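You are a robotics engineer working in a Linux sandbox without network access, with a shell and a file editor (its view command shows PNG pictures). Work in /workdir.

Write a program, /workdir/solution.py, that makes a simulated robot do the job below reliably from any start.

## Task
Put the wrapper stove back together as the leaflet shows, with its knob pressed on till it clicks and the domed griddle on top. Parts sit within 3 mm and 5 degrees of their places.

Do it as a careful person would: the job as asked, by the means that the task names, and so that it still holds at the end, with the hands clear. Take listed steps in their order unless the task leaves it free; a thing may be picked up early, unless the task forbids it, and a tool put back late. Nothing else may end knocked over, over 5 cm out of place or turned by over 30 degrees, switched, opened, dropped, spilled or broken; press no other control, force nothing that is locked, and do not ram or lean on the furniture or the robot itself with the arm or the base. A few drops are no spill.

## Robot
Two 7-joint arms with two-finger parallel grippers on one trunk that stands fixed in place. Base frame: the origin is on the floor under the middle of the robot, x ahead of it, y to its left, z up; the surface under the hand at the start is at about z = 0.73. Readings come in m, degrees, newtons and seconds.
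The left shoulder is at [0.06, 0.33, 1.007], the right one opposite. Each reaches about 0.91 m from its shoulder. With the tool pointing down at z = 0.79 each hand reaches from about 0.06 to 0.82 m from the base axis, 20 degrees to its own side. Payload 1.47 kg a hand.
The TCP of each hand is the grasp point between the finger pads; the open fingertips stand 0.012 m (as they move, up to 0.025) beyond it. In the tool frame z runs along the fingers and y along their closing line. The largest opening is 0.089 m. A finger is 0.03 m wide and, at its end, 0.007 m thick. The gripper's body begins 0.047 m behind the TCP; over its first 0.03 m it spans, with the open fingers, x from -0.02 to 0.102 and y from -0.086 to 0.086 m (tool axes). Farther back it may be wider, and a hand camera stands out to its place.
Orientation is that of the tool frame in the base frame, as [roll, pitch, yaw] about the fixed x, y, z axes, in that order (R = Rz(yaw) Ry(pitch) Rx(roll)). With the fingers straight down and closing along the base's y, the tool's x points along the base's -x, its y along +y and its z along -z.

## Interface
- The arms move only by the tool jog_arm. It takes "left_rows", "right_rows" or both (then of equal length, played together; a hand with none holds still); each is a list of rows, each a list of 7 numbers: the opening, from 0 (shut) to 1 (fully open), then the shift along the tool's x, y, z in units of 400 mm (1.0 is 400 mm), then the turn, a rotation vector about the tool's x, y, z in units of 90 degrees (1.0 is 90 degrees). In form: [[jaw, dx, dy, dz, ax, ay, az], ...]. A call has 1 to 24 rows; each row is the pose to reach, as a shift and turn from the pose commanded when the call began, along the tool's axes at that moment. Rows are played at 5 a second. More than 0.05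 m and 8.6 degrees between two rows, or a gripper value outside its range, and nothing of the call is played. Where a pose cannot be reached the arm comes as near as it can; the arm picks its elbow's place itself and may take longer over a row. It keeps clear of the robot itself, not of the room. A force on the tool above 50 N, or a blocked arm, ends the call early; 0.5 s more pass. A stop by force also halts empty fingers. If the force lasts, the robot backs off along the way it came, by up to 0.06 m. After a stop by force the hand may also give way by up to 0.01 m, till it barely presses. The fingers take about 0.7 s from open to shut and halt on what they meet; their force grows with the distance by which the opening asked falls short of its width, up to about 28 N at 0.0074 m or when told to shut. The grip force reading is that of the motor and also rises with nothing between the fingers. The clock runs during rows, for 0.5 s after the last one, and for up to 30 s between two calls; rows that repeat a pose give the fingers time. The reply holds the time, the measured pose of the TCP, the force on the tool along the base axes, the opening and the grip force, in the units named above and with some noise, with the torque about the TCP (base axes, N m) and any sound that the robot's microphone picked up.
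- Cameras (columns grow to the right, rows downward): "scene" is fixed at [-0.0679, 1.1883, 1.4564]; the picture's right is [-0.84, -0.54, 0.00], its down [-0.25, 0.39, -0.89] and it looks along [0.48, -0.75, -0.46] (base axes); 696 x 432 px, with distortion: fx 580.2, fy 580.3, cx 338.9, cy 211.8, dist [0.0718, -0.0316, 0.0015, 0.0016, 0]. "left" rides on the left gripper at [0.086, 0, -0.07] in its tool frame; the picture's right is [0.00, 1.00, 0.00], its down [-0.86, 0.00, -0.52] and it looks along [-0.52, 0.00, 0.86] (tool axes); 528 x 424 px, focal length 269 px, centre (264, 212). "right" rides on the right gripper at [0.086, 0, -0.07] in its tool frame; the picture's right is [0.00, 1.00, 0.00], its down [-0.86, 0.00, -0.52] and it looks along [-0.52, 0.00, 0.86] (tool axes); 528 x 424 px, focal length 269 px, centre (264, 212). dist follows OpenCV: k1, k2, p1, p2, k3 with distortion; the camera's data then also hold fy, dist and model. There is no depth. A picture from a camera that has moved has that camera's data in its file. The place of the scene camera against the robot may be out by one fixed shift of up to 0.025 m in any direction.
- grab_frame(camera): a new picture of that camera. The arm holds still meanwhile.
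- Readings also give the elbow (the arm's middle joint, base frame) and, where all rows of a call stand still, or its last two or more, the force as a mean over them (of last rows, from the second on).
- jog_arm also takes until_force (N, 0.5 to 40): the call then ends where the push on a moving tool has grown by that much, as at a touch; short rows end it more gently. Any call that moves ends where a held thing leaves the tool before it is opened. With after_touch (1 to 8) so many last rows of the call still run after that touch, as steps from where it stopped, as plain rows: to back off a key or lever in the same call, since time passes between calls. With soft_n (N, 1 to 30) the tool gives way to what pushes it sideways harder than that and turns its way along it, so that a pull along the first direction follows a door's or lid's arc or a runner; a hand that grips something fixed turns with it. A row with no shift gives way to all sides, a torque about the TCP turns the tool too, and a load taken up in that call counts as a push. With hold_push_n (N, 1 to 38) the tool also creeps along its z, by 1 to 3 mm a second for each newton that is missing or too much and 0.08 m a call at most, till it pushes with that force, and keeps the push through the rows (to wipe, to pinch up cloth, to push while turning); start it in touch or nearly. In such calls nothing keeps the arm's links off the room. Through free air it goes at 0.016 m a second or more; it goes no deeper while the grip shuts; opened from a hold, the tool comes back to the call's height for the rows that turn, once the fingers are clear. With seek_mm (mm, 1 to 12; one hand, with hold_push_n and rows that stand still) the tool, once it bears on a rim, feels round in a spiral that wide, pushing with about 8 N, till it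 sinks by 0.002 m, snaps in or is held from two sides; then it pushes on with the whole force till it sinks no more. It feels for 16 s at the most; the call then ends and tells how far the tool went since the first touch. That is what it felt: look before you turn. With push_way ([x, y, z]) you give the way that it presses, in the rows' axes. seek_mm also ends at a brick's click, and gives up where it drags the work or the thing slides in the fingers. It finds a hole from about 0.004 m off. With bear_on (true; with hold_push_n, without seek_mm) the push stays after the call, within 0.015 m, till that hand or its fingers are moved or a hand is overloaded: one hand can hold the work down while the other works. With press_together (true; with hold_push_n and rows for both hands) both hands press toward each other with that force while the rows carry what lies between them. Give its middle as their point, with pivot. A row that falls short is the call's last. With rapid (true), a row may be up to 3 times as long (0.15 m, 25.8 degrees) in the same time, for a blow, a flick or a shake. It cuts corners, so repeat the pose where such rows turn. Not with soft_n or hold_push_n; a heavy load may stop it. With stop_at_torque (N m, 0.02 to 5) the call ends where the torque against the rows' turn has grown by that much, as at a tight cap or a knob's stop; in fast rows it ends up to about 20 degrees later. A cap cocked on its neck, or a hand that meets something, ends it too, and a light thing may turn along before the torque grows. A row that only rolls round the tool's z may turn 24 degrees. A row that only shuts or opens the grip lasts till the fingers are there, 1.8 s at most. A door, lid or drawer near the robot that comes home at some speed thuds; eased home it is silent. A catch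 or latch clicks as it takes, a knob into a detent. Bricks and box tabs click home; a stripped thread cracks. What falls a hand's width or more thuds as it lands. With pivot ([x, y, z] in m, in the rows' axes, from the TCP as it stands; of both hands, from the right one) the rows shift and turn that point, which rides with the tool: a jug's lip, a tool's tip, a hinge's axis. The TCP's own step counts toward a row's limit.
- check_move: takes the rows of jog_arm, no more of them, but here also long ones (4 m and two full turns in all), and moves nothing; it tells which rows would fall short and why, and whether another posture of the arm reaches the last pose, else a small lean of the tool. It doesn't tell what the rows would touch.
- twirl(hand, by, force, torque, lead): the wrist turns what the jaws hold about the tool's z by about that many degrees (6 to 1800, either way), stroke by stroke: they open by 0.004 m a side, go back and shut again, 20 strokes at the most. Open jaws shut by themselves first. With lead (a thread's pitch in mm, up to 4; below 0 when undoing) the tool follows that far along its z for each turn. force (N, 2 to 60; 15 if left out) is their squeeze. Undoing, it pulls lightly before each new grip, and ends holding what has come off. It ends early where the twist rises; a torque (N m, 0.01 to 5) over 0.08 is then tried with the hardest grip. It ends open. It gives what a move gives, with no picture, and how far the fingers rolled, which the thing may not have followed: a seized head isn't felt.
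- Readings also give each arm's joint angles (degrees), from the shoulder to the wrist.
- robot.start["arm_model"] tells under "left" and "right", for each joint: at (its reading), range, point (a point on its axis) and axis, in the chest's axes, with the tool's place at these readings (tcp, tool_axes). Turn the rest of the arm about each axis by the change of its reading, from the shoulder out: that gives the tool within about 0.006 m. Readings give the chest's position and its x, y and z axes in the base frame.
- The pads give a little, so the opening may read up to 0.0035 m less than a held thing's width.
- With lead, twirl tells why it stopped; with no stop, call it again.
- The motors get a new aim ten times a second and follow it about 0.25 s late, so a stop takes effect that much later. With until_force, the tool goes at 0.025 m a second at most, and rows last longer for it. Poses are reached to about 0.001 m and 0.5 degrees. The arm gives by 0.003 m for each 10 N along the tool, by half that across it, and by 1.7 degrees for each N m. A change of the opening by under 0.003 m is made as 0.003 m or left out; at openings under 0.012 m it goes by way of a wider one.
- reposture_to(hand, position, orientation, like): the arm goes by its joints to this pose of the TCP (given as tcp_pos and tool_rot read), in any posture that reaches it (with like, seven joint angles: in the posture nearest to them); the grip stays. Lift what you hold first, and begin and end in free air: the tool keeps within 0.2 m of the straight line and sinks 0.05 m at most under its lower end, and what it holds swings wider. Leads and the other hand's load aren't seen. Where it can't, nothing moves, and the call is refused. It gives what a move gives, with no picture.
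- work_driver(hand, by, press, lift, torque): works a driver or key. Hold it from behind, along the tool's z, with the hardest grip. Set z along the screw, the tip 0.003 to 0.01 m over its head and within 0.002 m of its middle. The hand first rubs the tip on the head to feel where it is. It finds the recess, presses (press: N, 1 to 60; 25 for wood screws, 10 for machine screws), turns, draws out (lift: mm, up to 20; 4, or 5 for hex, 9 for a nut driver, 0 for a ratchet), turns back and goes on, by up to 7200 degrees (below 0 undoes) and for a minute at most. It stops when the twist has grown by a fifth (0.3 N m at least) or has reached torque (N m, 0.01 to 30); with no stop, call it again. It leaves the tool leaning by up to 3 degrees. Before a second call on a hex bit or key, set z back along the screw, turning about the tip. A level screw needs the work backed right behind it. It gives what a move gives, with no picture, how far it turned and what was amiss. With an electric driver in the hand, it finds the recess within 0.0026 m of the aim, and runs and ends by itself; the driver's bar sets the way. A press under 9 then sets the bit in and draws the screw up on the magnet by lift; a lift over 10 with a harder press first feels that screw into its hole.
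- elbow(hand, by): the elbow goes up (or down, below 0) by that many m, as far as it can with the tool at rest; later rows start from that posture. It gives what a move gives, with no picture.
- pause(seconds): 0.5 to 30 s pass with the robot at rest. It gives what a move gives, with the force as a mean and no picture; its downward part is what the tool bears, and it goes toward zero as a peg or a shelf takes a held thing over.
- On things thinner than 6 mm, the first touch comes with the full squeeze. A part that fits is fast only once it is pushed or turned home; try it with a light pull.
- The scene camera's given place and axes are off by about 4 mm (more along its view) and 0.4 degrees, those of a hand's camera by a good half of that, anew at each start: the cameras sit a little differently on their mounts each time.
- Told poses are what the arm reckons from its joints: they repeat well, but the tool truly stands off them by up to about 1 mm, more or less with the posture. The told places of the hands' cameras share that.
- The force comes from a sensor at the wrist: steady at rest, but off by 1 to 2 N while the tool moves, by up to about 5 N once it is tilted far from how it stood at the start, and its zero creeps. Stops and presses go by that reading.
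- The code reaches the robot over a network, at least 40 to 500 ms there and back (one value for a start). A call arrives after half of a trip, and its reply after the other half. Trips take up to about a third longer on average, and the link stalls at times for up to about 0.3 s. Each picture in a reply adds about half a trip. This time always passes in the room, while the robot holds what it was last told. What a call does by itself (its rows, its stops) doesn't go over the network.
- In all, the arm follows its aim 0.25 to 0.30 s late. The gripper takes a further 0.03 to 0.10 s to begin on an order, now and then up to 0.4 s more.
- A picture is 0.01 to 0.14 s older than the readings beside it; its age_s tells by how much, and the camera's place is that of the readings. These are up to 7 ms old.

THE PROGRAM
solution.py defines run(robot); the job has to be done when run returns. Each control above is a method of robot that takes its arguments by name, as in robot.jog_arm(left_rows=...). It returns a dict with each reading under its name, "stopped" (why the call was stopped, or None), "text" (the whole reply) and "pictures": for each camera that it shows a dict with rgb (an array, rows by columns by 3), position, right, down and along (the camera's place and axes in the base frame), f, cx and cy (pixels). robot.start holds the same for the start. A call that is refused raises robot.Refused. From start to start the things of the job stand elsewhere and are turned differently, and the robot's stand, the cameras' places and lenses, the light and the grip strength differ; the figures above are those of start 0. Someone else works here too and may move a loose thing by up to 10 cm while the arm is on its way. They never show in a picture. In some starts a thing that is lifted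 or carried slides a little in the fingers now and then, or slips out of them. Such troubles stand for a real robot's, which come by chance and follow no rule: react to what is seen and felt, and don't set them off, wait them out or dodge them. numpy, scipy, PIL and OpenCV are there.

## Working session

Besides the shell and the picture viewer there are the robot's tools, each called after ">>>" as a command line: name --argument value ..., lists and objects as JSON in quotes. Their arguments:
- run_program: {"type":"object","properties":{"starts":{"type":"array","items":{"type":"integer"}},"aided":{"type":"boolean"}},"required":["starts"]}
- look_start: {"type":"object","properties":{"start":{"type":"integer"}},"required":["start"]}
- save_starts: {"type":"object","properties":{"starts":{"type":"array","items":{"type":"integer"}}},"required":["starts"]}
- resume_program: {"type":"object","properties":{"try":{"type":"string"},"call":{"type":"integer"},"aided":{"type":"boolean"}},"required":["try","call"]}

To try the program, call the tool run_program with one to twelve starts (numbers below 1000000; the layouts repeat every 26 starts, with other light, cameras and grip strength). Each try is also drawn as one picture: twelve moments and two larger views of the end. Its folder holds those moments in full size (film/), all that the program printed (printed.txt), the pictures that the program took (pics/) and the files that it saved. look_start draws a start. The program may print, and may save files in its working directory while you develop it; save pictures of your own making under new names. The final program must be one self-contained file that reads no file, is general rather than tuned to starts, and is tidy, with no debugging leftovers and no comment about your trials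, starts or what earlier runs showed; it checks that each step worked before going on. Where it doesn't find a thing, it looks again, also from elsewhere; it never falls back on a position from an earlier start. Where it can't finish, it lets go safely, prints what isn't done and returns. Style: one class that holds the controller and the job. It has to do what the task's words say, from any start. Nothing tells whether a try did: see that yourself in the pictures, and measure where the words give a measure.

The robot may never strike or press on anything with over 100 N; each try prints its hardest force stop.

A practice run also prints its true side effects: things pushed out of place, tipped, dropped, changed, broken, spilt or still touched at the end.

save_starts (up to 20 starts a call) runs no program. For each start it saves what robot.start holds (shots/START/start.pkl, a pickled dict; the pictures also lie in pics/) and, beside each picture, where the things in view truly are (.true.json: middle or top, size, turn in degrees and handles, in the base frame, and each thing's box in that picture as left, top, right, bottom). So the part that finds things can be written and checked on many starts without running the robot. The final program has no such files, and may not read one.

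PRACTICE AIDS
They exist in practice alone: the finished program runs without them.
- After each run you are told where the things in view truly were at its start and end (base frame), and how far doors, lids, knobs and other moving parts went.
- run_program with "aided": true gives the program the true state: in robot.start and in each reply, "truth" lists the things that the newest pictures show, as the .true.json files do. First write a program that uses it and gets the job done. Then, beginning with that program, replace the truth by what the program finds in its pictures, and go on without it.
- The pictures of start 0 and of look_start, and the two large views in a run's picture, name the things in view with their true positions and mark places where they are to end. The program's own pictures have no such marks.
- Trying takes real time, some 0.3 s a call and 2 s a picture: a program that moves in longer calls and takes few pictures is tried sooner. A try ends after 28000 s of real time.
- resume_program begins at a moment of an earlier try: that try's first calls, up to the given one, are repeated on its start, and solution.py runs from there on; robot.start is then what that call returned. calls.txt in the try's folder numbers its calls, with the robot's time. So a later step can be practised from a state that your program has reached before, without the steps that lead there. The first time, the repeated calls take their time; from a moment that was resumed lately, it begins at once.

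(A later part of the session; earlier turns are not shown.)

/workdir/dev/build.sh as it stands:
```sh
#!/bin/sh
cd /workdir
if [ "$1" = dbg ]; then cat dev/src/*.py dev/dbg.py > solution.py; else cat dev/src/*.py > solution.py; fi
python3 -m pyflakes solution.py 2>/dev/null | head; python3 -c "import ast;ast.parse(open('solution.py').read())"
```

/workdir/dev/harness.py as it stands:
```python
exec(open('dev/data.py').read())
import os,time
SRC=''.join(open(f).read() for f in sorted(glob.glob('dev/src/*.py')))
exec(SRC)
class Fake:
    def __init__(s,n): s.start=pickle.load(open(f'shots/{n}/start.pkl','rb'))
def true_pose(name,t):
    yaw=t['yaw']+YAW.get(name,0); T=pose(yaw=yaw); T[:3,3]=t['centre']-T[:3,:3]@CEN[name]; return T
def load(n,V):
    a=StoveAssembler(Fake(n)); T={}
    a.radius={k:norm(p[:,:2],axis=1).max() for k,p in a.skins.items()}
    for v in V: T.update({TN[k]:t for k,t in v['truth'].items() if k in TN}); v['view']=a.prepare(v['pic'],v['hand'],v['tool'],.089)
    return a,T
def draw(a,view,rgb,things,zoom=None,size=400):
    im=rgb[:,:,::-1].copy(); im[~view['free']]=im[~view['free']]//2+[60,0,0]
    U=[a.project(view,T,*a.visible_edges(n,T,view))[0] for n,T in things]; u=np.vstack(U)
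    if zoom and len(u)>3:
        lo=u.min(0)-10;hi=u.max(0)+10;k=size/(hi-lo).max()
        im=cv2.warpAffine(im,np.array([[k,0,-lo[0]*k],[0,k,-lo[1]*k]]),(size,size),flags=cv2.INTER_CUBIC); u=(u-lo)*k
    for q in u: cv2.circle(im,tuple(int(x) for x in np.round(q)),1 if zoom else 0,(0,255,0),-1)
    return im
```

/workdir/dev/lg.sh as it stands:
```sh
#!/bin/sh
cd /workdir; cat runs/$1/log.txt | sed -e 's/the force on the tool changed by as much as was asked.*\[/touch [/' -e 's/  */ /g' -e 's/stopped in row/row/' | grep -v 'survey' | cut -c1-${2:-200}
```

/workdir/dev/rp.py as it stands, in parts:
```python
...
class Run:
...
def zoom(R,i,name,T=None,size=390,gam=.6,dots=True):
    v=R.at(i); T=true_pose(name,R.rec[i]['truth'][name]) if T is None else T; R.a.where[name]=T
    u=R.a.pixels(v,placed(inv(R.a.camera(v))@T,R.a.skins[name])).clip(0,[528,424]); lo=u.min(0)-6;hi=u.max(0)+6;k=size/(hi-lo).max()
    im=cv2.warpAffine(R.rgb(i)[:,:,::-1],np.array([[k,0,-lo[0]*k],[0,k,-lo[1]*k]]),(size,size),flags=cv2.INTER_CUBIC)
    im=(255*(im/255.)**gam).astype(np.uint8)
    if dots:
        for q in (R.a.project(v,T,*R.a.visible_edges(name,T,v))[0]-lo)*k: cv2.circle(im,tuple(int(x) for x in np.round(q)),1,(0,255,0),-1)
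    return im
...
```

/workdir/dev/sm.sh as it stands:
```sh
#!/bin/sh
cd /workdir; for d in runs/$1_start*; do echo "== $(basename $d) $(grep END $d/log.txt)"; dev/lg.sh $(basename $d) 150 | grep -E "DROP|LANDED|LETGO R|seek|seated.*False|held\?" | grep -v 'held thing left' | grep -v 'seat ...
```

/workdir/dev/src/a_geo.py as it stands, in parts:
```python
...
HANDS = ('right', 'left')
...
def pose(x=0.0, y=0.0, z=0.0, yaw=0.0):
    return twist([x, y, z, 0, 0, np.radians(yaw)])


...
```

```bash
cd /workdir && cat dev/dbg.py dev/ed.py dev/rp.py
```

```text
import pickle, time, traceback
np.set_printoptions(precision=1, suppress=True, linewidth=200)
TN={'gas knob':'knob','drip dish':'drip dish','burner head':'burner head','brass flame ring':'brass ring','burner cap':'burner cap','red wind guard':'wind guard','pan support':'pan support','domed wrapper griddle':'griddle','stove body':'stove body'}
CEN={'knob':(0,0,.010),'drip dish':(0,0,.008),'burner head':(-.0075,0,.023),'brass ring':(0,0,.0055),'burner cap':(0,0,.008),'wind guard':(0,0,.018),'pan support':(0,0,.039),'griddle':(.0525,0,.014),'stove body':(-.010,0,.05)}
YAW={'burner head':90,'stove body':90,'pan support':0,'griddle':0}
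class Spy:
    def __init__(s, r): s.r = r; s.start = r.start; s.Refused = r.Refused; s.n = 0; s.truth = {}; s.log = open('log.txt', 'w')
    def __getattr__(s, k):
        def f(**kw):
            s.n += 1; o = getattr(s.r, k)(**kw)
            if k == 'grab_frame': s.truth = {TN[t['name']]: t for t in o.get('truth', []) if t['name'] in TN}
            h = [l for l in o['text'].split('\n') if l.startswith('heard')]
            if h or o.get('stopped'): print('      call', s.n, (o.get('stopped') or '')[:150], h, file=s.log)
            return o
        return f
class Dbg(StoveAssembler):
    def __init__(s, robot):
        super().__init__(Spy(robot)); s.rec = []; s.ev = []
    def P(s, *a): print(f"[{s.robot.n} t{s.state['t']:.0f} p{len(s.rec)-1}]", *a, file=s.robot.log, flush=True)
    def err(s, name, T):
        t = s.robot.truth.get(name)
        if t is None: return np.full(5, np.nan)
        e = (T[:3, :3] @ CEN[name] + T[:3, 3] - t['centre']) * 1e3; per = 180 if name == SUPPORT else 360
        return np.r_[e, tilt(T) - t['tilt'], (heading(T) - t['yaw'] - YAW[name] + per / 2) % per - per / 2 if name in YAW else 0]
    def prepare(s, picture, hand, tool, opening):
        v = super().prepare(picture, hand, tool, opening); v['id'] = len(s.rec); s.lastv = v
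        s.rec.append(dict(pic={**picture, 'rgb': cv2.imencode('.png', picture['rgb'])[1]}, hand=hand, tool=tool, opening=opening, truth=dict(s.robot.truth), where=dict(s.where), mount=dict(s.mount), call=s.robot.n)); return v
    def survey(s, names, views=()):
        super().survey(names, views); s.P('survey', {n: s.where[n][:3, 3].round(3).tolist() if n in s.where else None for n in names}, 'stove', s.err(STOVE, s.where[STOVE]))
    def still_there(s, name, view):
        last = s.where[name]; ok = super().still_there(name, view); T = s.where[name]
        s.ev.append(('see', name, view['id'], ok, last, T, [v['id'] for v in s.views[name]]))
        s.P('  see', name, view['hand'], ok, f'sc {s.edge_score(name, T, [view]):.2f} col {s.colour_score(name, T, [view]):.2f} tilt {tilt(T):.0f} z {T[2,3]*1e3:.1f} err', s.err(name, T)); return ok
    def seek(s, name, views, middle, reach):
        ok = super().seek(name, views, middle, reach)
        if len(views) < 3 or not ok: s.P('  seek', name, ok, s.err(name, s.where[name]) if ok else '')
        return ok
    def seated(s, name):
        ok = super().seated(name); e = inv(s.seats(name)[0]) @ s.where[name]; t = s.robot.truth.get(name)
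        if norm(e[:3, 3]) < .05:
            tr = ''
            if t and STOVE in s.robot.truth:
                Z = pose(*np.add(s.robot.truth[STOVE]['centre'][:2], [.01, 0]), BOARD_TOP) @ inv(s.where[STOVE]) @ s.seats(name)[0]
                tr = ('TRUE off', -s.err(name, Z))
            s.P('  seated', name, ok, e[:3, 3] * 1e3, f'tilt {tilt(e):.1f} yaw {heading(e):.1f}', *tr)
        return ok
    def carry(s, name, hand, grip, goal):
        s.P('CARRY', name, hand, f'yaw {heading(s.where[name] @ grip):.0f}>{heading(goal @ grip):.0f} pitch {180 - tilt(grip):.0f}', (s.where[name][:3, 3] * 1e3).round(), '>', (goal[:3, 3] * 1e3).round()); super().carry(name, hand, grip, goal)
    def drag(s, hand, grip, path):
        s.P('DRAG', hand, f'{heading(path[0]):.0f}>{heading(path[-1]):.0f}', (path[-1] - path[0])[:2, 3] * 1e3, f'pitch {180 - tilt(grip):.0f}'); super().drag(hand, grip, path)
    def follow_stove(s):
        last = s.where[STOVE]; super().follow_stove(); s.P('  follow', (s.where[STOVE] - last)[:2, 3] * 1e3, s.err(STOVE, s.where[STOVE]))
    def measure(s, name, hand, grip, doubt):
        try: g, shift = super().measure(name, hand, grip, doubt)
        except RuntimeError:
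            s.ev.append(('held', name, len(s.rec) - 1, False, grip, None, None)); s.P('  held?', name, s.err(name, s.where[name])); raise
        d = untwist(inv(g) @ grip); T = s.where[name]; S = shift @ s.where[STOVE]
        s.ev.append(('held', name, len(s.rec) - 1, True, grip, T, S))
        s.P('  held', name, 'slide', d[:3] * 1e3, np.degrees(d[3:]), f'sc {s.edge_score(name, T, [s.lastv]):.2f}/{s.edge_score(STOVE, S, [s.lastv]):.2f} err', s.err(name, T), 'stove', s.err(STOVE, S), 'rel', (s.err(name, T) - s.err(STOVE, S))[:2]); return g, shift
    def lower(s, hand, goal, force, beyond=0.003):
        g = super().lower(hand, goal, force, beyond); s.P(f'  lower gap {g*1e3:.1f} xy', (s.tool(hand) - goal)[:2, 3] * 1e3, 'F', s.state[hand + '_contact_force'], 'w', s.state[hand + '_grip_width']); return g
    def let_go(s):
        if s.robot.truth: s.final = dict(s.robot.truth)
        s.P('LETGO', traceback.format_exc().strip().split('\n')[-1]); super().let_go()
def run(robot):
    s = Dbg(robot)
    try: s.assemble()
    finally:
        s.P('END', time.process_time()); pickle.dump((s.rec, s.ev), open('rec.pkl', 'wb'))
def _press(s, hand, seat):
    j = s.jog; L = []
    def jog(h, m, **o):
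        r = j(h, m, **o); L.append(f"{(s.tool(h) - seat)[2, 3] * 1e3:.1f}:{s.state[h + '_contact_force'][2]:.0f}" + '*' * ('snap' in s.state['text'])); return r
    s.jog = jog
    try: ok = StoveAssembler.press(s, hand, seat)
    finally: del s.jog
    s.P('  press', ok, ' '.join(L), s.state[hand + '_contact_force']); return ok
Dbg.press = _press
_grasp = StoveAssembler.grasp
def _g(s, name, *a):
    _grasp(s, name, *a); s.t_grasp = s.state['t']
Dbg.grasp = _g
_lg = Dbg.let_go
def _l(s):
    if s.held and s.state[s.held[1] + '_grip_width'] < 0.002:
        name, hand, grip, origin = s.held; T = s.tool(hand) @ inv(grip); s.dropped = name
        s.P('DROP', name, f"after {s.state['t'] - s.t_grasp:.1f}s moved", ((T - origin)[:3, 3] * 1e3).round(), 'at', ((inv(s.where[STOVE]) @ T)[:3, 3] * 1e3).round())
    _lg(s)
Dbg.let_go = _l
_tk = StoveAssembler.take
def _t(s, hand):
    v = _tk(s, hand); name = getattr(s, 'dropped', None)
    if name in s.robot.truth:
        t = s.robot.truth[name]; s.dropped = None; s.ev.append(('drop', name, v['id']))
        s.P('LANDED', name, (placed(inv(s.where[STOVE]), np.array([t['centre']]))[0] * 1e3).round(), 'tilt', t['tilt'])
    return v
Dbg.take = _t
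import glob
def sub(a,b,count=1):
    hits=[f for f in sorted(glob.glob('/workdir/dev/src/*.py')) if a in open(f).read()]
    assert len(hits)==1,(hits,a)
    s=open(hits[0]).read(); assert s.count(a)==count,(s.count(a),a); open(hits[0],'w').write(s.replace(a,b))
def method(name,text):
    import re
    hits=[f for f in sorted(glob.glob('/workdir/dev/src/*.py')) if f'    def {name}(' in open(f).read()]
    assert len(hits)==1,(hits,name)
    s=open(hits[0]).read(); i=s.index(f'    def {name}(')
    if s[:i].endswith('    @staticmethod\n'): i-=len('    @staticmethod\n')
    m=re.search(r'\n\n(    def |    @static|    # ---|\ndef )',s[i+10:]); j=i+10+m.start()+1 if m else len(s)
    open(hits[0],'w').write(s[:i]+text+s[j:] if text else s[:i]+s[j+1:])
exec(open('dev/harness.py').read())
class Run:
    def __init__(s,d):
        s.rec,s.ev=pickle.load(open(f'runs/{d}/rec.pkl','rb')); s.a=StoveAssembler(Fake(0)); s.cache={}; s.d=d
    def view(s,i):
        r=s.rec[i]; a=s.a
        m=s.rec[max(i,10) if len(s.rec)>10 else -1]['mount']; a.mount=dict(m)
        if i not in s.cache:
            if len(s.cache)>12: s.cache.pop(next(iter(s.cache)))
            s.cache[i]=a.prepare({**r['pic'],'rgb':s.rgb(i)},r['hand'],r['tool'],r['opening'])
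        return s.cache[i]
    def rgb(s,i): return cv2.imdecode(s.rec[i]['pic']['rgb'],1)
    def at(s,i):
        v=s.view(i); s.a.where=dict(s.rec[i]['where']); return v
    def show(s,i,things=(),zoom=None,size=400):
        v=s.at(i)
        for n,T in things: s.a.where[n]=T
        return draw(s.a,v,s.rgb(i),things,zoom,size) if things else s.rgb(i)[:,:,::-1].copy()
def zoom(R,i,name,T=None,size=390,gam=.6,dots=True):
    v=R.at(i); T=true_pose(name,R.rec[i]['truth'][name]) if T is None else T; R.a.where[name]=T
    u=R.a.pixels(v,placed(inv(R.a.camera(v))@T,R.a.skins[name])).clip(0,[528,424]); lo=u.min(0)-6;hi=u.max(0)+6;k=size/(hi-lo).max()
    im=cv2.warpAffine(R.rgb(i)[:,:,::-1],np.array([[k,0,-lo[0]*k],[0,k,-lo[1]*k]]),(size,size),flags=cv2.INTER_CUBIC)
    im=(255*(im/255.)**gam).astype(np.uint8)
    if dots:
        for q in (R.a.project(v,T,*R.a.visible_edges(name,T,v))[0]-lo)*k: cv2.circle(im,tuple(int(x) for x in np.round(q)),1,(0,255,0),-1)
    return im
def slim(v): return {k:x for k,x in v.items() if k not in('rgb','hsv','fine','coarse')}
def lean_pose(a,name,t):
    T=true_pose(name,t)
    if t['tilt']<3: return T
    board=a.where[FURNITURE]; place=(inv(board)@pose(*t['centre']))[:3,3]-BOARD_MIDDLE; side=(np.abs(place[:2])-BOARD_HALF).argmax()
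    hinge=np.cross([0,0,1],board[:3,side])*np.sign(place[side]); T=twist([0,0,0,*hinge*np.radians(t['tilt'])])@pose(yaw=heading(T)); T[:3,3]=t['centre']-T[:3,:3]@CEN[name]; return T
```

```bash
cd /workdir && dev/build.sh dbg
```

```text
(no output)
```

>>> run_program --starts '[37,4,9,12,15,16,18,24,43,44,45,46]' --aided true

```text
start 37: the program ran to its end; ended at 878 s after 314 calls; force stops 0; side effects: none; picture: runs/023_start37/film.png
truly, at the start (base frame, m): drip dish middle [0.555, 0.194, 0.746], turned -90.0 degrees; burner head middle [0.78, -0.188, 0.761], turned -2.0 degrees; brass flame ring middle [0.517, -0.18, 0.743], turned -92.0 degrees; burner cap middle [0.569, -0.366, 0.746], turned -14.0 degrees; red wind guard middle [0.544, 0.372, 0.756], turned 11.0 degrees; pan support middle [0.781, 0.4, 0.775], turned 173.0 degrees; domed wrapper griddle middle [0.744, -0.331, 0.752], turned -1.0 degrees; gas knob middle [0.511, -0.065, 0.748], turned 104.0 degrees; stove body middle [0.678, -0.013, 0.788], turned -90.0 degrees; white prep board middle [0.645, -0.013, 0.734], turned -90.0 degrees
truly, at the end (base frame, m): drip dish middle [0.688, -0.012, 0.812], turned -104.0 degrees; burner head middle [0.681, -0.013, 0.834], turned -90.0 degrees; red wind guard middle [0.689, -0.012, 0.826], turned -20.0 degrees; pan support middle [0.688, -0.013, 0.843], turned 90.0 degrees; domed wrapper griddle middle [0.689, 0.04, 0.886], turned 90.0 degrees; gas knob middle [0.59, -0.091, 0.816], turned 89.0 degrees
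Starting afresh: the right arm was held up: stopped in row 8 (right hand): the held thing left the tool; the commanded pose is now the measured one.
The stove is put together.

start 4: the program ran to its end; ended at 279 s after 98 calls; force stops 0; side effects: none; picture: runs/023_start4/film.png
truly, at the start (base frame, m): drip dish middle [0.493, 0.108, 0.746], turned 96.0 degrees; burner head middle [0.703, -0.298, 0.761], turned -90.0 degrees; brass flame ring middle [0.598, -0.271, 0.743], turned -9.0 degrees; burner cap middle [0.624, -0.36, 0.746], turned -89.0 degrees; red wind guard middle [0.477, 0.347, 0.754], turned 100.0 degrees; pan support middle [0.655, 0.322, 0.777], turned -93.0 degrees; domed wrapper griddle middle [0.619, -0.519, 0.752], turned -164.0 degrees; gas knob middle [0.471, -0.303, 0.748], turned 26.0 degrees; stove body middle [0.628, -0.113, 0.788], turned -90.0 degrees
truly, at the end (base frame, m): drip dish middle [0.493, 0.108, 0.746], turned 96.0 degrees; burner head middle [0.703, -0.298, 0.761], turned -90.0 degrees; brass flame ring middle [0.598, -0.271, 0.743], turned -9.0 degrees; burner cap middle [0.624, -0.36, 0.746], turned -89.0 degrees; red wind guard middle [0.477, 0.347, 0.754], turned 100.0 degrees; pan support middle [0.655, 0.322, 0.777], turned -93.0 degrees; domed wrapper griddle middle [0.619, -0.519, 0.752], turned -164.0 degrees; gas knob middle [0.475, -0.276, 0.748], turned -142.0 degrees
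Starting afresh: the right arm was held up: stopped in row 8 (right hand): the held thing left the tool; the commanded pose is now the measured one.
Starting afresh: the knob lies where no hand can take it.
Starting afresh: the knob lies where no hand can take it.
Starting afresh: the knob lies where no hand can take it.
Starting afresh: the knob lies where no hand can take it.
Starting afresh: the knob lies where no hand can take it.
Giving up: the knob lies where no hand can take it. Not in place: knob, drip dish, burner head, brass ring, burner cap, wind guard, pan support, griddle.

start 9: the program ran to its end; ended at 573 s after 243 calls; force stops 0; side effects: none; picture: runs/023_start9/film.png
truly, at the start (base frame, m): drip dish middle [0.555, 0.094, 0.746], turned -90.0 degrees; burner head middle [0.753, -0.298, 0.761], turned -90.0 degrees; brass flame ring middle [0.652, -0.272, 0.743], turned 78.0 degrees; burner cap middle [0.483, -0.225, 0.746], turned -97.0 degrees; red wind guard middle [0.513, 0.319, 0.754], turned -83.0 degrees; pan support middle [0.799, 0.245, 0.777], turned -117.0 degrees; domed wrapper griddle middle [0.681, -0.488, 0.752], turned 82.0 degrees; gas knob middle [0.535, -0.481, 0.748], turned 71.0 degrees; stove body middle [0.678, -0.113, 0.788], turned -90.0 degrees; white prep board middle [0.645, -0.113, 0.734], turned -90.0 degrees
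truly, at the end (base frame, m): drip dish middle [0.687, -0.112, 0.812], turned -106.0 degrees; burner head middle [0.681, -0.113, 0.834], turned -90.0 degrees; brass flame ring middle [0.689, -0.113, 0.84], turned 123.0 degrees; burner cap middle [0.688, -0.113, 0.854], turned -82.0 degrees; red wind guard middle [0.688, -0.112, 0.826], turned -111.0 degrees; pan support middle [0.688, -0.113, 0.843], turned -90.0 degrees; domed wrapper griddle middle [0.689, -0.06, 0.886], turned 90.0 degrees; gas knob middle [0.59, -0.191, 0.816], turned 100.0 degrees
The stove is put together.

start 12: the program ran to its end; ended at 727 s after 285 calls; force stops 0; side effects: none; picture: runs/023_start12/film.png
truly, at the start (base frame, m): drip dish middle [0.505, 0.094, 0.746], turned -90.0 degrees; burner head middle [0.703, -0.298, 0.761], turned -90.0 degrees; brass flame ring middle [0.609, -0.265, 0.743], turned -1.0 degrees; burner cap middle [0.434, -0.394, 0.746], turned -19.0 degrees; red wind guard middle [0.497, 0.259, 0.756], turned -90.0 degrees; pan support middle [0.713, 0.263, 0.777], turned -108.0 degrees; domed wrapper griddle middle [0.667, -0.549, 0.752], turned -150.0 degrees; gas knob middle [0.45, -0.243, 0.748], turned -140.0 degrees; stove body middle [0.628, -0.113, 0.788], turned -90.0 degrees; white prep board middle [0.595, -0.113, 0.734], turned -90.0 degrees
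truly, at the end (base frame, m): drip dish middle [0.638, -0.113, 0.812], turned -105.0 degrees; burner head middle [0.631, -0.113, 0.834], turned -91.0 degrees; brass flame ring middle [0.639, -0.113, 0.84], turned 44.0 degrees; burner cap middle [0.639, -0.113, 0.854], turned 11.0 degrees; red wind guard middle [0.637, -0.113, 0.826], turned -120.0 degrees; pan support middle [0.638, -0.113, 0.843], turned -90.0 degrees; domed wrapper griddle middle [0.639, -0.06, 0.886], turned 89.0 degrees; gas knob middle [0.54, -0.191, 0.816], turned -136.0 degrees
Starting afresh: the left arm was held up: stopped in row 16 (left hand): the held thing left the tool; the commanded pose is now the measured one.
The stove is put together.

start 15: the program ran to its end; ended at 818 s after 324 calls; force stops 0; side effects: none; picture: runs/023_start15/film.png
truly, at the start (base frame, m): drip dish middle [0.575, 0.204, 0.746], turned -89.0 degrees; burner head middle [0.753, -0.198, 0.761], turned -90.0 degrees; brass flame ring middle [0.679, -0.163, 0.743], turned 177.0 degrees; burner cap middle [0.478, -0.04, 0.746], turned -177.0 degrees; red wind guard middle [0.514, 0.382, 0.756], turned 60.0 degrees; pan support middle [0.745, 0.401, 0.777], turned 14.0 degrees; domed wrapper griddle middle [0.611, -0.4, 0.752], turned 128.0 degrees; gas knob middle [0.507, -0.145, 0.748], turned 127.0 degrees; stove body middle [0.678, -0.013, 0.788], turned -90.0 degrees; white prep board middle [0.645, -0.013, 0.734], turned -90.0 degrees
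truly, at the end (base frame, m): pan support middle [0.688, -0.013, 0.843], turned -90.0 degrees; domed wrapper griddle middle [0.689, 0.039, 0.886], turned 90.0 degrees; gas knob middle [0.59, -0.091, 0.816], turned 127.0 degrees
Starting afresh: the right arm was held up: stopped in row 7 (right hand): the held thing left the tool; the commanded pose is now the measured one.
Starting afresh: the left arm was held up: stopped in row 10 (left hand): the held thing left the tool; the commanded pose is now the measured one.
Starting afresh: the right arm was held up: it fell short.
The stove is put together.

start 16: the program ran to its end; ended at 729 s after 274 calls; force stops 0; side effects: none; picture: runs/023_start16/film.png
truly, at the start (base frame, m): drip dish middle [0.455, 0.094, 0.746], turned -90.0 degrees; burner head middle [0.4, -0.219, 0.761], turned -88.0 degrees; brass flame ring middle [0.668, -0.417, 0.743], turned -81.0 degrees; burner cap middle [0.448, -0.279, 0.746], turned -1.0 degrees; red wind guard middle [0.443, 0.293, 0.756], turned 56.0 degrees; pan support middle [0.684, 0.298, 0.776], turned 26.0 degrees; domed wrapper griddle middle [0.477, -0.51, 0.752], turned -70.0 degrees; gas knob middle [0.379, -0.128, 0.748], turned -125.0 degrees; stove body middle [0.578, -0.113, 0.788], turned -90.0 degrees; white prep board middle [0.545, -0.113, 0.734], turned -90.0 degrees
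truly, at the end (base frame, m): drip dish middle [0.588, -0.113, 0.812], turned -106.0 degrees; burner head middle [0.581, -0.113, 0.834], turned -90.0 degrees; brass flame ring middle [0.588, -0.113, 0.84], turned -50.0 degrees; burner cap middle [0.589, -0.113, 0.854], turned 15.0 degrees; red wind guard middle [0.587, -0.114, 0.826], turned 26.0 degrees; pan support middle [0.587, -0.113, 0.843], turned -90.0 degrees; domed wrapper griddle middle [0.589, -0.061, 0.886], turned 90.0 degrees; gas knob middle [0.49, -0.191, 0.816], turned -140.0 degrees
Starting afresh: the brass ring has been moved.
The stove is put together.

start 18: the program ran to its end; ended at 881 s after 328 calls; force stops 0; side effects: none; picture: runs/023_start18/film.png
truly, at the start (base frame, m): drip dish middle [0.505, 0.144, 0.746], turned -90.0 degrees; burner head middle [0.723, -0.233, 0.761], turned -52.0 degrees; brass flame ring middle [0.617, -0.295, 0.743], turned 79.0 degrees; burner cap middle [0.418, -0.096, 0.744], turned 88.0 degrees; red wind guard middle [0.46, 0.32, 0.756], turned 139.0 degrees; pan support middle [0.772, 0.271, 0.777], turned 92.0 degrees; domed wrapper griddle middle [0.644, -0.498, 0.752], turned -105.0 degrees; gas knob middle [0.436, -0.215, 0.748], turned -148.0 degrees; stove body middle [0.628, -0.063, 0.788], turned -90.0 degrees; white prep board middle [0.595, -0.063, 0.734], turned -90.0 degrees
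truly, at the end (base frame, m): drip dish middle [0.639, -0.062, 0.812], turned -104.0 degrees; burner head middle [0.631, -0.063, 0.834], turned -90.0 degrees; brass flame ring middle [0.639, -0.063, 0.84], turned 95.0 degrees; red wind guard middle [0.639, -0.063, 0.826], turned 98.0 degrees; pan support middle [0.638, -0.063, 0.843], turned 90.0 degrees; domed wrapper griddle middle [0.638, -0.011, 0.886], turned 90.0 degrees; gas knob middle [0.54, -0.141, 0.816], turned -147.0 degrees
Starting afresh: the left arm was held up: stopped in row 13 (left hand): the held thing left the tool; the commanded pose is now the measured one.
Starting afresh: the left arm was held up: stopped in row 7 (left hand): the held thing left the tool; the commanded pose is now the measured one.
The stove is put together.

start 24: the program ran to its end; ended at 744 s after 274 calls; force stops 0; side effects: none; picture: runs/023_start24/film.png
truly, at the start (base frame, m): drip dish middle [0.505, 0.144, 0.746], turned -90.0 degrees; burner head middle [0.458, -0.271, 0.761], turned 79.0 degrees; brass flame ring middle [0.645, -0.282, 0.743], turned 64.0 degrees; burner cap middle [0.535, -0.298, 0.746], turned 66.0 degrees; red wind guard middle [0.497, 0.309, 0.756], turned -90.0 degrees; pan support middle [0.751, 0.284, 0.777], turned -9.0 degrees; domed wrapper griddle middle [0.603, -0.495, 0.752], turned -158.0 degrees; gas knob middle [0.435, -0.146, 0.748], turned -66.0 degrees; stove body middle [0.628, -0.063, 0.788], turned -90.0 degrees; white prep board middle [0.595, -0.063, 0.734], turned -90.0 degrees
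truly, at the end (base frame, m): drip dish middle [0.638, -0.063, 0.812], turned -104.0 degrees; burner head middle [0.631, -0.063, 0.834], turned -90.0 degrees; red wind guard middle [0.639, -0.062, 0.826], turned -120.0 degrees; pan support middle [0.638, -0.063, 0.843], turned -90.0 degrees; domed wrapper griddle middle [0.639, -0.011, 0.886], turned 90.0 degrees; gas knob middle [0.54, -0.142, 0.816], turned -72.0 degrees
Starting afresh: the right arm was held up: it fell short.
The stove is put together.

start 43: the program ran to its end; ended at 699 s after 271 calls; force stops 0; side effects: none; picture: runs/023_start43/film.png
truly, at the start (base frame, m): drip dish middle [0.425, 0.247, 0.746], turned -2.0 degrees; burner head middle [0.399, -0.141, 0.761], turned -169.0 degrees; brass flame ring middle [0.552, -0.237, 0.743], turned 13.0 degrees; burner cap middle [0.655, -0.245, 0.746], turned -156.0 degrees; red wind guard middle [0.456, 0.405, 0.756], turned 86.0 degrees; pan support middle [0.629, 0.243, 0.777], turned -92.0 degrees; domed wrapper griddle middle [0.577, -0.456, 0.752], turned -69.0 degrees; gas knob middle [0.368, -0.336, 0.746], turned 151.0 degrees; stove body middle [0.578, -0.013, 0.788], turned -90.0 degrees; white prep board middle [0.545, -0.013, 0.734], turned -90.0 degrees
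truly, at the end (base frame, m): drip dish middle [0.588, -0.012, 0.812], turned -17.0 degrees; burner head middle [0.581, -0.013, 0.834], turned -90.0 degrees; brass flame ring middle [0.588, -0.012, 0.84], turned 32.0 degrees; burner cap middle [0.588, -0.013, 0.854], turned -126.0 degrees; red wind guard middle [0.588, -0.013, 0.826], turned 41.0 degrees; pan support middle [0.588, -0.013, 0.843], turned -90.0 degrees; domed wrapper griddle middle [0.589, 0.041, 0.886], turned 89.0 degrees; gas knob middle [0.49, -0.091, 0.816], turned -165.0 degrees
The stove is put together.

start 44: the program ran to its end; ended at 705 s after 296 calls; force stops 0; side effects: none; picture: runs/023_start44/film.png
truly, at the start (base frame, m): drip dish middle [0.505, 0.144, 0.746], turned -90.0 degrees; burner head middle [0.723, -0.233, 0.761], turned -52.0 degrees; brass flame ring middle [0.617, -0.295, 0.743], turned 79.0 degrees; burner cap middle [0.418, -0.096, 0.744], turned 88.0 degrees; red wind guard middle [0.46, 0.32, 0.756], turned 139.0 degrees; pan support middle [0.772, 0.271, 0.777], turned 92.0 degrees; domed wrapper griddle middle [0.644, -0.498, 0.752], turned -105.0 degrees; gas knob middle [0.436, -0.215, 0.748], turned -148.0 degrees; stove body middle [0.628, -0.063, 0.788], turned -90.0 degrees; white prep board middle [0.595, -0.063, 0.734], turned -90.0 degrees
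truly, at the end (base frame, m): drip dish middle [0.638, -0.063, 0.812], turned -105.0 degrees; pan support middle [0.638, -0.062, 0.843], turned 90.0 degrees; domed wrapper griddle middle [0.638, -0.011, 0.886], turned 90.0 degrees; gas knob middle [0.54, -0.141, 0.816], turned -147.0 degrees
The stove is put together.

start 45: the program ran to its end; ended at 607 s after 250 calls; force stops 0; side effects: none; picture: runs/023_start45/film.png
truly, at the start (base frame, m): drip dish middle [0.555, 0.094, 0.746], turned -90.0 degrees; burner head middle [0.543, -0.297, 0.761], turned 34.0 degrees; brass flame ring middle [0.72, -0.289, 0.743], turned 19.0 degrees; burner cap middle [0.502, -0.019, 0.746], turned -130.0 degrees; red wind guard middle [0.53, 0.272, 0.756], turned 158.0 degrees; pan support middle [0.776, 0.284, 0.777], turned -24.0 degrees; domed wrapper griddle middle [0.667, -0.458, 0.752], turned 180.0 degrees; gas knob middle [0.494, -0.443, 0.748], turned -1.0 degrees
truly, at the end (base frame, m): drip dish middle [0.687, -0.113, 0.812], turned -105.0 degrees; burner head middle [0.681, -0.113, 0.834], turned -91.0 degrees; brass flame ring middle [0.688, -0.113, 0.84], turned 50.0 degrees; burner cap middle [0.688, -0.113, 0.854], turned -142.0 degrees; red wind guard middle [0.688, -0.113, 0.826], turned 128.0 degrees; pan support middle [0.688, -0.113, 0.843], turned -90.0 degrees; domed wrapper griddle middle [0.689, -0.06, 0.886], turned 90.0 degrees; gas knob middle [0.59, -0.191, 0.816], turned 29.0 degrees
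The stove is put together.

start 46: the program ran to its end; ended at 686 s after 286 calls; force stops 0; side effects: none; picture: runs/023_start46/film.png
truly, at the start (base frame, m): drip dish middle [0.526, 0.172, 0.746], turned 47.0 degrees; burner head middle [0.781, -0.246, 0.761], turned -114.0 degrees; brass flame ring middle [0.676, -0.232, 0.743], turned -64.0 degrees; burner cap middle [0.471, -0.329, 0.745], turned -172.0 degrees; red wind guard middle [0.579, 0.376, 0.756], turned 87.0 degrees; pan support middle [0.8, 0.297, 0.777], turned -65.0 degrees; domed wrapper griddle middle [0.673, -0.404, 0.752], turned -2.0 degrees; gas knob middle [0.49, -0.222, 0.748], turned 74.0 degrees; stove body middle [0.678, -0.063, 0.788], turned -90.0 degrees; white prep board middle [0.645, -0.063, 0.734], turned -90.0 degrees
truly, at the end (base frame, m): drip dish middle [0.688, -0.063, 0.812], turned 32.0 degrees; burner head middle [0.681, -0.063, 0.834], turned -90.0 degrees; brass flame ring middle [0.688, -0.063, 0.84], turned -4.0 degrees; burner cap middle [0.688, -0.063, 0.854], turned 67.0 degrees; red wind guard middle [0.688, -0.063, 0.826], turned 56.0 degrees; pan support middle [0.688, -0.063, 0.843], turned -90.0 degrees; domed wrapper griddle middle [0.688, -0.011, 0.886], turned 88.0 degrees; gas knob middle [0.59, -0.141, 0.816], turned 89.0 degrees
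Starting afresh: the fingers missed the knob.
The stove is put together.
```

```bash
cd /workdir; dev/sm.sh 023 10
```

```text
== 023_start12 [285 t727 p67] END 182.328012712
[202 p48] DROP pan support after 6.1s moved [ -30. -159. 135.] at [ 44. 219. 135.]
[207 p49] LANDED pan support [ 32. 267. 39.] tilt 0
[207 p49] seek pan support True [-0.6 0.1 -0.1 0. 0. ]
== 023_start15 [324 t818 p74] END 182.779178249
[108 p23] DROP burner head after 2.3s moved [ 0. 0. 46.] at [ 72. -185. 46.]
[112 p24] LANDED burner head [ 65. -188. 23.] tilt 0
[218 p51] DROP pan support after 4.9s moved [ -16. -112. 134.] at [ 40. 300. 134.]
[222 p52] LANDED pan support [ 20. 332. 39.] tilt 0
[222 p52] seek pan support True [-1. -1.1 -0.1 0. -0. ]
[266 p62]  right arm was held up: it fell short
== 023_start16 [274 t729 p66] END 163.445678399
[117 p29]  brass ring has been moved
[121 p30] seek brass ring True [0. 0.7 0.7 0. 0. ]
== 023_start18 [328 t881 p72] END 331.80494825
[185 p41] DROP wind guard after 5.7s moved [ 81. -175. 136.] at [-97. 207. 136.]
[189 p42] LANDED wind guard [-110. 232. 18.] tilt 0
[244 p54] DROP pan support after 39.4s moved [-130. -335. 96.] at [-1. -1. 96.]
[248 p55] LANDED pan support [ -0. -0. 105.] tilt 0
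[248 p55] seek pan support True [0.4 0.3 0.2 0. 0. ]
== 023_start24 [274 t744 p62] END 142.946437942
[59 p12]  right arm was held up: it fell short
== 023_start37 [314 t878 p70] END 165.835709501
[110 p23] DROP burner head after 5.0s moved [-31. 13. 112.] at [ 60. -154. 112.]
[114 p24] LANDED burner head [ 80. -166. 23.] tilt 0
[114 p24] seek burner head True [-0.2 -2. -0. 0. 0.2]
== 023_start4 [98 t279 p30] END 99.988769038
[47 p12] seek knob True [ 1.4 0.3 -0.9 -6. 0. ]
[53 p15]  knob lies where no hand can take it
[61 p18]  knob lies where no hand can take it
[69 p21]  knob lies where no hand can take it
[77 p24]  knob lies where no hand can take it
[85 p27]  knob lies where no hand can take it
== 023_start43 [271 t699 p61] END 156.954817995
== 023_start44 [296 t705 p65] END 146.463990055
== 023_start45 [250 t607 p57] END 138.431269994
== 023_start46 [286 t686 p65] END 145.948391269
[40 p11]  fingers missed the knob
[44 p12] seek knob True [-0.2 -0.1 0.1 0. 0. ]
== 023_start9 [243 t573 p56] END 134.70835724
```

```bash
cd /workdir && dev/lg.sh 023_start4 190 | head -50
```

```text
[30 t102 p9] see knob right True sc 0.83 col 0.67 tilt 0 z 738.0 err [0.3 0.1 0. 0. 0. ]
[32 t107 p10] see knob right True sc 0.75 col 0.72 tilt 0 z 738.3 err [ 0.2 -0. 0.3 0. 0. ]
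[32 t107 p10] CARRY knob right yaw -60>-45 pitch 0 [ 471. -303. 738.] > [ 540. -192. 806.]
[36 t116 p11] see knob right True sc 0.73 col 0.72 tilt 0 z 738.7 err [ 0.3 -0.2 0.7 0. 0. ]
[39 t123 p11] lower gap 0.3 xy [-0.1 0. ] F [-0.5, 0.1, -0.1] w 0.058
 call 42 row 8 (right hand): the held thing left the tool; the commanded pose is now the measured one []
[42 t129 p11] LETGO RuntimeError: the right arm was held up: row 8 (right hand): the held thing left the tool; the commanded pose is now the measured one
[47 t138 p12] see knob right False sc -0.06 col 0.31 tilt 0 z 738.0 err [ -3.5 -27.4 0. -180. 0. ]
[47 t138 p12] seek knob True [ 1.4 0.3 -0.9 -6. 0. ]
[49 t164 p13] see knob right True sc 0.81 col 0.68 tilt 178 z 757.6 err [ 0.6 0.2 -0.4 -2.5 0. ]
[51 t168 p14] see knob right True sc 0.81 col 0.65 tilt 178 z 758.5 err [ 0.3 0.4 0.5 -1.6 0. ]
[53 t173 p15] follow [0. 0.] [ 0.4 -0.6 0. 0. -0. ]
[53 t173 p15] LETGO RuntimeError: the knob lies where no hand can take it
[57 t182 p16] see knob right True sc 0.82 col 0.65 tilt 179 z 757.1 err [-0.5 -0.2 -0.9 -0.8 0. ]
[59 t186 p17] see knob right True sc 0.79 col 0.68 tilt 179 z 758.6 err [ 0.5 0.2 0.6 -1.5 0. ]
[61 t191 p18] follow [0. 0.] [ 0.4 -0.6 0. 0. -0. ]
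[61 t191 p18] LETGO RuntimeError: the knob lies where no hand can take it
[65 t200 p19] see knob right True sc 0.80 col 0.70 tilt 179 z 757.1 err [ 0.2 1. -0.9 -1. 0. ]
[67 t205 p20] see knob right True sc 0.81 col 0.62 tilt 178 z 758.5 err [ 0.3 0.4 0.5 -1.7 0. ]
[69 t209 p21] follow [0. 0.] [ 0.4 -0.6 0. 0. -0. ]
[69 t209 p21] LETGO RuntimeError: the knob lies where no hand can take it
[73 t219 p22] see knob right True sc 0.82 col 0.66 tilt 179 z 757.5 err [-0. -0.1 -0.5 -0.8 0. ]
[75 t223 p23] see knob right True sc 0.79 col 0.70 tilt 179 z 758.7 err [ 0.6 0.2 0.7 -1.3 0. ]
[77 t228 p24] follow [0. 0.] [ 0.4 -0.6 0. 0. -0. ]
[77 t228 p24] LETGO RuntimeError: the knob lies where no hand can take it
[81 t237 p25] see knob right True sc 0.80 col 0.72 tilt 179 z 757.0 err [ 0.2 0.8 -1. -0.8 0. ]
[83 t242 p26] see knob right True sc 0.82 col 0.63 tilt 179 z 758.3 err [ 0.3 0.3 0.3 -1.4 0. ]
[85 t246 p27] follow [0. 0.] [ 0.4 -0.6 0. 0. -0. ]
[85 t246 p27] LETGO RuntimeError: the knob lies where no hand can take it
[89 t255 p28] see knob right True sc 0.82 col 0.64 tilt 179 z 757.4 err [-0.3 0.1 -0.6 -0.7 0. ]
[91 t260 p29] see knob right True sc 0.79 col 0.71 tilt 179 z 758.4 err [ 0.4 0.4 0.4 -1.5 0. ]
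[93 t264 p30] follow [0. 0.] [ 0.4 -0.6 0. 0. -0. ]
[93 t264 p30] LETGO NoneType: None
[98 t279 p30] END 99.988769038
```

```bash
cd /workdir && cat dev/harness.py && cat > /tmp/a.py <<'E'
exec(open('dev/rp.py').read())
R=Run('023_start4')
ims=[]
for i in (11,12,13,14):
    t=R.rec[i]['truth']['knob']; print(i,t)
    ims.append(zoom(R,i,'knob',pose(*t['centre'][:2],.738),size=300,dots=False,gam=.8))
cv2.imwrite('/tmp/a.png',np.hstack(ims))
for h in HANDS: print([j['range'] for j in R.a.robot.start['arm_model'][h]['joints']] if 'joints' in R.a.robot.start['arm_model'][h] else R.a.robot.start['arm_model'][h])
E
python3 /tmp/a.py; dev/lg.sh 023_start24 190 | sed -n 1,14p;  dev/lg.sh 023_start15 190 | grep -B6 -A6 'fell short'
```

```text
exec(open('dev/data.py').read())
import os,time
SRC=''.join(open(f).read() for f in sorted(glob.glob('dev/src/*.py')))
exec(SRC)
class Fake:
    def __init__(s,n): s.start=pickle.load(open(f'shots/{n}/start.pkl','rb'))
def true_pose(name,t):
    yaw=t['yaw']+YAW.get(name,0); T=pose(yaw=yaw); T[:3,3]=t['centre']-T[:3,:3]@CEN[name]; return T
def load(n,V):
    a=StoveAssembler(Fake(n)); T={}
    a.radius={k:norm(p[:,:2],axis=1).max() for k,p in a.skins.items()}
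    for v in V: T.update({TN[k]:t for k,t in v['truth'].items() if k in TN}); v['view']=a.prepare(v['pic'],v['hand'],v['tool'],.089)
    return a,T
def draw(a,view,rgb,things,zoom=None,size=400):
    im=rgb[:,:,::-1].copy(); im[~view['free']]=im[~view['free']]//2+[60,0,0]
    U=[a.project(view,T,*a.visible_edges(n,T,view))[0] for n,T in things]; u=np.vstack(U)
    if zoom and len(u)>3:
        lo=u.min(0)-10;hi=u.max(0)+10;k=size/(hi-lo).max()
        im=cv2.warpAffine(im,np.array([[k,0,-lo[0]*k],[0,k,-lo[1]*k]]),(size,size),flags=cv2.INTER_CUBIC); u=(u-lo)*k
    for q in u: cv2.circle(im,tuple(int(x) for x in np.round(q)),1 if zoom else 0,(0,255,0),-1)
    return im
11 {'name': 'gas knob', 'centre': [0.471, -0.303, 0.748], 'size': [0.038, 0.038, 0.02], 'yaw': 26.0, 'tilt': 0, 'foot_top_z': [0.738, 0.758]}
12 {'name': 'gas knob', 'centre': [0.475, -0.276, 0.748], 'size': [0.038, 0.038, 0.02], 'yaw': -142.0, 'tilt': 180, 'foot_top_z': [0.738, 0.758]}
13 {'name': 'gas knob', 'centre': [0.475, -0.276, 0.748], 'size': [0.038, 0.038, 0.02], 'yaw': -142.0, 'tilt': 180, 'foot_top_z': [0.738, 0.758]}
14 {'name': 'gas knob', 'centre': [0.475, -0.276, 0.748], 'size': [0.038, 0.038, 0.02], 'yaw': -142.0, 'tilt': 180, 'foot_top_z': [0.738, 0.758]}
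{'at': [47.79, -16.44, -10.07, 113.85, -2.85, 82.57, -141.57], 'range': [[-175.0, 175.0], [-116.0, 118.0], [-175.0, 175.0], [-3.0, 181.0], [-175.0, 175.0], [-95.0, 178.0], [-175.0, 175.0]], 'point': [[0.06, -0.33, 0.0], [0.06, -0.33, 0.0], [0.0043, -0.3914, 0.281], [0.0444, -0.3609, 0.2956], [0.3205, -0.1462, 0.3268], [0.3205, -0.1462, 0.3268], [0.3797, -0.0991, 0.2296]], 'axis': [[0.0, 0.0, 1.0], [-0.7406, 0.6719, 0.0], [-0.1902, -0.2097, 0.9591], [-0.6166, 0.7858, 0.0495], [0.7757, 0.617, -0.1329], [-0.6225, 0.7826, 0.0002], [-0.0029, -0.0021, -1.0]], 'slides': [False, False, False, False, False, False, False], 'tcp': [0.3793, -0.0994, 0.0798], 'tool_axes': [[-1.0, -0.0012, 0.003], [-0.0013, 1.0, -0.0021], [-0.0029, -0.0021, -1.0]]}
{'at': [73.33, -24.21, -44.2, 125.58, -17.37, 73.01, -143.01], 'range': [[-175.0, 175.0], [-116.0, 118.0], [-175.0, 175.0], [-3.0, 181.0], [-175.0, 175.0], [-95.0, 178.0], [-175.0, 175.0]], 'point': [[0.06, 0.33, 0.0], [0.06, 0.33, 0.0], [0.0255, 0.4451, 0.2672], [0.0704, 0.4227, 0.2827], [0.3633, 0.2312, 0.2535], [0.3633, 0.2312, 0.2535], [0.4241, 0.1854, 0.1566]], 'axis': [[0.0, 0.0, -1.0], [0.9579, 0.2869, 0.0], [0.1177, -0.3928, -0.9121], [0.5043, 0.8148, -0.2859], [-0.7642, 0.5753, 0.2916], [0.6014, 0.799, -0.0002], [-0.0004, 0.0006, 1.0]], 'slides': [False, False, False, False, False, False, False], 'tcp': [0.4242, 0.1853, 0.0068], 'tool_axes': [[-1.0, -0.0003, -0.0004], [-0.0003, 1.0, -0.0006], [0.0004, -0.0006, -1.0]]}
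[30 t106 p9] see knob right True sc 0.83 col 0.80 tilt 0 z 738.1 err [1.9 1. 0.1 0. 0. ]
[32 t111 p10] see knob right True sc 0.71 col 0.81 tilt 0 z 738.5 err [1.6 0.9 0.5 0. 0. ]
[32 t111 p10] CARRY knob right yaw -30>-30 pitch 0 [ 437. -145. 739.] > [ 542. -141. 806.]
[36 t122 p11] see knob right True sc 0.71 col 0.80 tilt 0 z 739.1 err [1.8 0.6 1.1 0. 0. ]
[39 t130 p11] lower gap 0.2 xy [0.3 0.5] F [-0.3, 0.0, 0.0] w 0.0581
[43 t138 p12] held knob slide [ 0.1 -0. -0.5] [ 0. -0.1 0. ] sc 0.64/0.56 err [ 1.6 -0.5 2.1 0. 0. ] stove [2.1 0.1 0.3 0. 0.1] rel [-0.5 -0.6]
 call 45 row 10 (right hand): touch []
[45 t143 p12] lower gap 7.1 xy [0.3 0. ] F [-0.7, 0.0, 0.0] w 0.0376
 call 46 row 3 (right hand): touch []
[46 t144 p12] lower gap 7.0 xy [0.2 0. ] F [-0.7, 0.0, 0.1] w 0.0376
 call 53 ['heard: snap']
[57 t176 p12] press True 2.1:9 1.9:11 1.7:14 1.2:16 0.2:18 -1.4:18* -1.4:14 -1.4:10 -1.4:7 -1.4:4 [5.4, 12.6, 3.6]
[59 t180 p12] LETGO RuntimeError: the right arm was held up: it fell short
[63 t186 p13] see knob right True sc 0.81 col 0.80 tilt 0 z 806.1 err [1.9 0. 0.1 0. 0. ]
[248 t627 p59] seated pan support True [-1.1 0.8 0.1] tilt 0.0 yaw 179.8 TRUE off [-0. -0. -0. -0. -0.]
[253 t643 p60] see griddle right True sc 0.89 col 0.87 tilt 0 z 737.7 err [-0. 0.3 -0.2 0. -0.1]
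[255 t648 p61] see griddle right True sc 0.85 col 0.87 tilt 0 z 737.7 err [-0.2 0.7 -0.3 0. -0. ]
[255 t648 p61] CARRY griddle right yaw 38>75 pitch 0 [ 643. -441. 738.] > [688. -13. 872.]
[260 t660 p62] see griddle right True sc 0.74 col 0.86 tilt 0 z 737.6 err [ 0. 0.4 -0.4 0.1 0.1]
[263 t668 p62] lower gap 0.1 xy [ 0.1 -0. ] F [0.2, -0.2, 0.6] w 0.0888
[266 t677 p62] LETGO RuntimeError: the right arm was held up: it fell short
 call 268 row 14 (right hand): touch []
[268 t685 p62] lower gap 41.3 xy [-0.5 -0.6] F [0.3, 0.2, -3.2] w 0.0825
[272 t692 p63] see griddle right True sc 0.63 col 0.76 tilt 5 z 756.7 err [-0.8 -4.4 14.4 5.3 -0.6]
[274 t697 p64] see griddle right True sc 0.84 col 0.88 tilt 0 z 737.6 err [ 0.8 0.6 -0.4 0. 0.3]
[276 t703 p65] follow [0. 0.] [-0.1 0.4 0. 0. -0.1]
[276 t703 p65] CARRY griddle right yaw -140>-105 pitch 0 [ 658. -417. 738.] > [688. -13. 872.]
```

View /tmp/a.png

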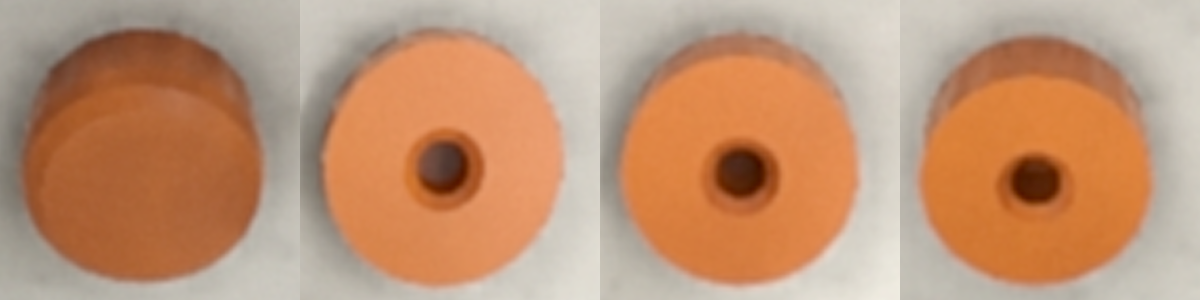

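```bash
cd /workdir && sed -n 44,61p runs/023_start24/calls.txt | cut -c1-330; echo; sed -n 262,269p runs/023_start15/calls.txt | cut -c1-400; ls runs/023_start15
```

```text
44 140.1 s jog_arm
45 142.9 s jog_arm
46 144.4 s jog_arm
47 162.7 s jog_arm
48 164.0 s jog_arm
49 165.3 s jog_arm
50 166.6 s jog_arm
51 167.9 s jog_arm
52 169.2 s jog_arm
53 170.4 s jog_arm
54 171.7 s jog_arm
55 173.0 s jog_arm
56 174.3 s jog_arm
57 175.6 s jog_arm
58 177.9 s jog_arm
59 180.2 s jog_arm
60 182.1 s jog_arm
61 184.4 s jog_arm

262 665.2 s jog_arm
263 667.6 s jog_arm
264 669.3 s jog_arm
265 671.5 s jog_arm
266 676.9 s jog_arm
267 681.9 s jog_arm
268 685.4 s jog_arm
269 687.1 s jog_arm
calls.txt
film
film.png
log.txt
pics
printed.txt
rec.pkl
solution.py
```

```bash
cd /workdir && cat > solution.py <<'E'
import numpy as np
def run(robot):
    def show(tag,r,full=False):
        print(tag, r['t'], r['right_tcp_pos'], r['right_tool_rot'], r['right_contact_force'], r['right_moment'], r['stopped'])
        if full: print([l for l in r['text'].split('\n') if not l.startswith(('left','right_','chest','t:'))])
    show('start',robot.start)
    r=robot.jog_arm(right_rows=[[0,0,0,0,0,0,0]]*2,hold_push_n=8,seek_mm=5,push_way=[0,0,1]); show('seek',r,True)
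    r=robot.jog_arm(right_rows=[[0,0,0,0,0,0,0]]*2); show('still',r)
    for k in range(6):
        r=robot.jog_arm(right_rows=[[0,0,0,.005,0,0,0]]*2); show('dn',r)
    for k in range(4):
        r=robot.jog_arm(right_rows=[[0,0,0,-.005,0,0,0]]*2); show('up',r)
    r=robot.jog_arm(right_rows=[[.65,0,0,0,0,0,0]]*4); show('open',r)
    r=robot.jog_arm(right_rows=[[.65,0,0,-.045/.4*min(k,6)/6,0,0,0] for k in range(1,8)]); show('rise',r,True)
    r=robot.jog_arm(right_rows=[[.65,0,0,0,0,0,0]]*4); show('still',r)
E
```

```text
(no output)
```

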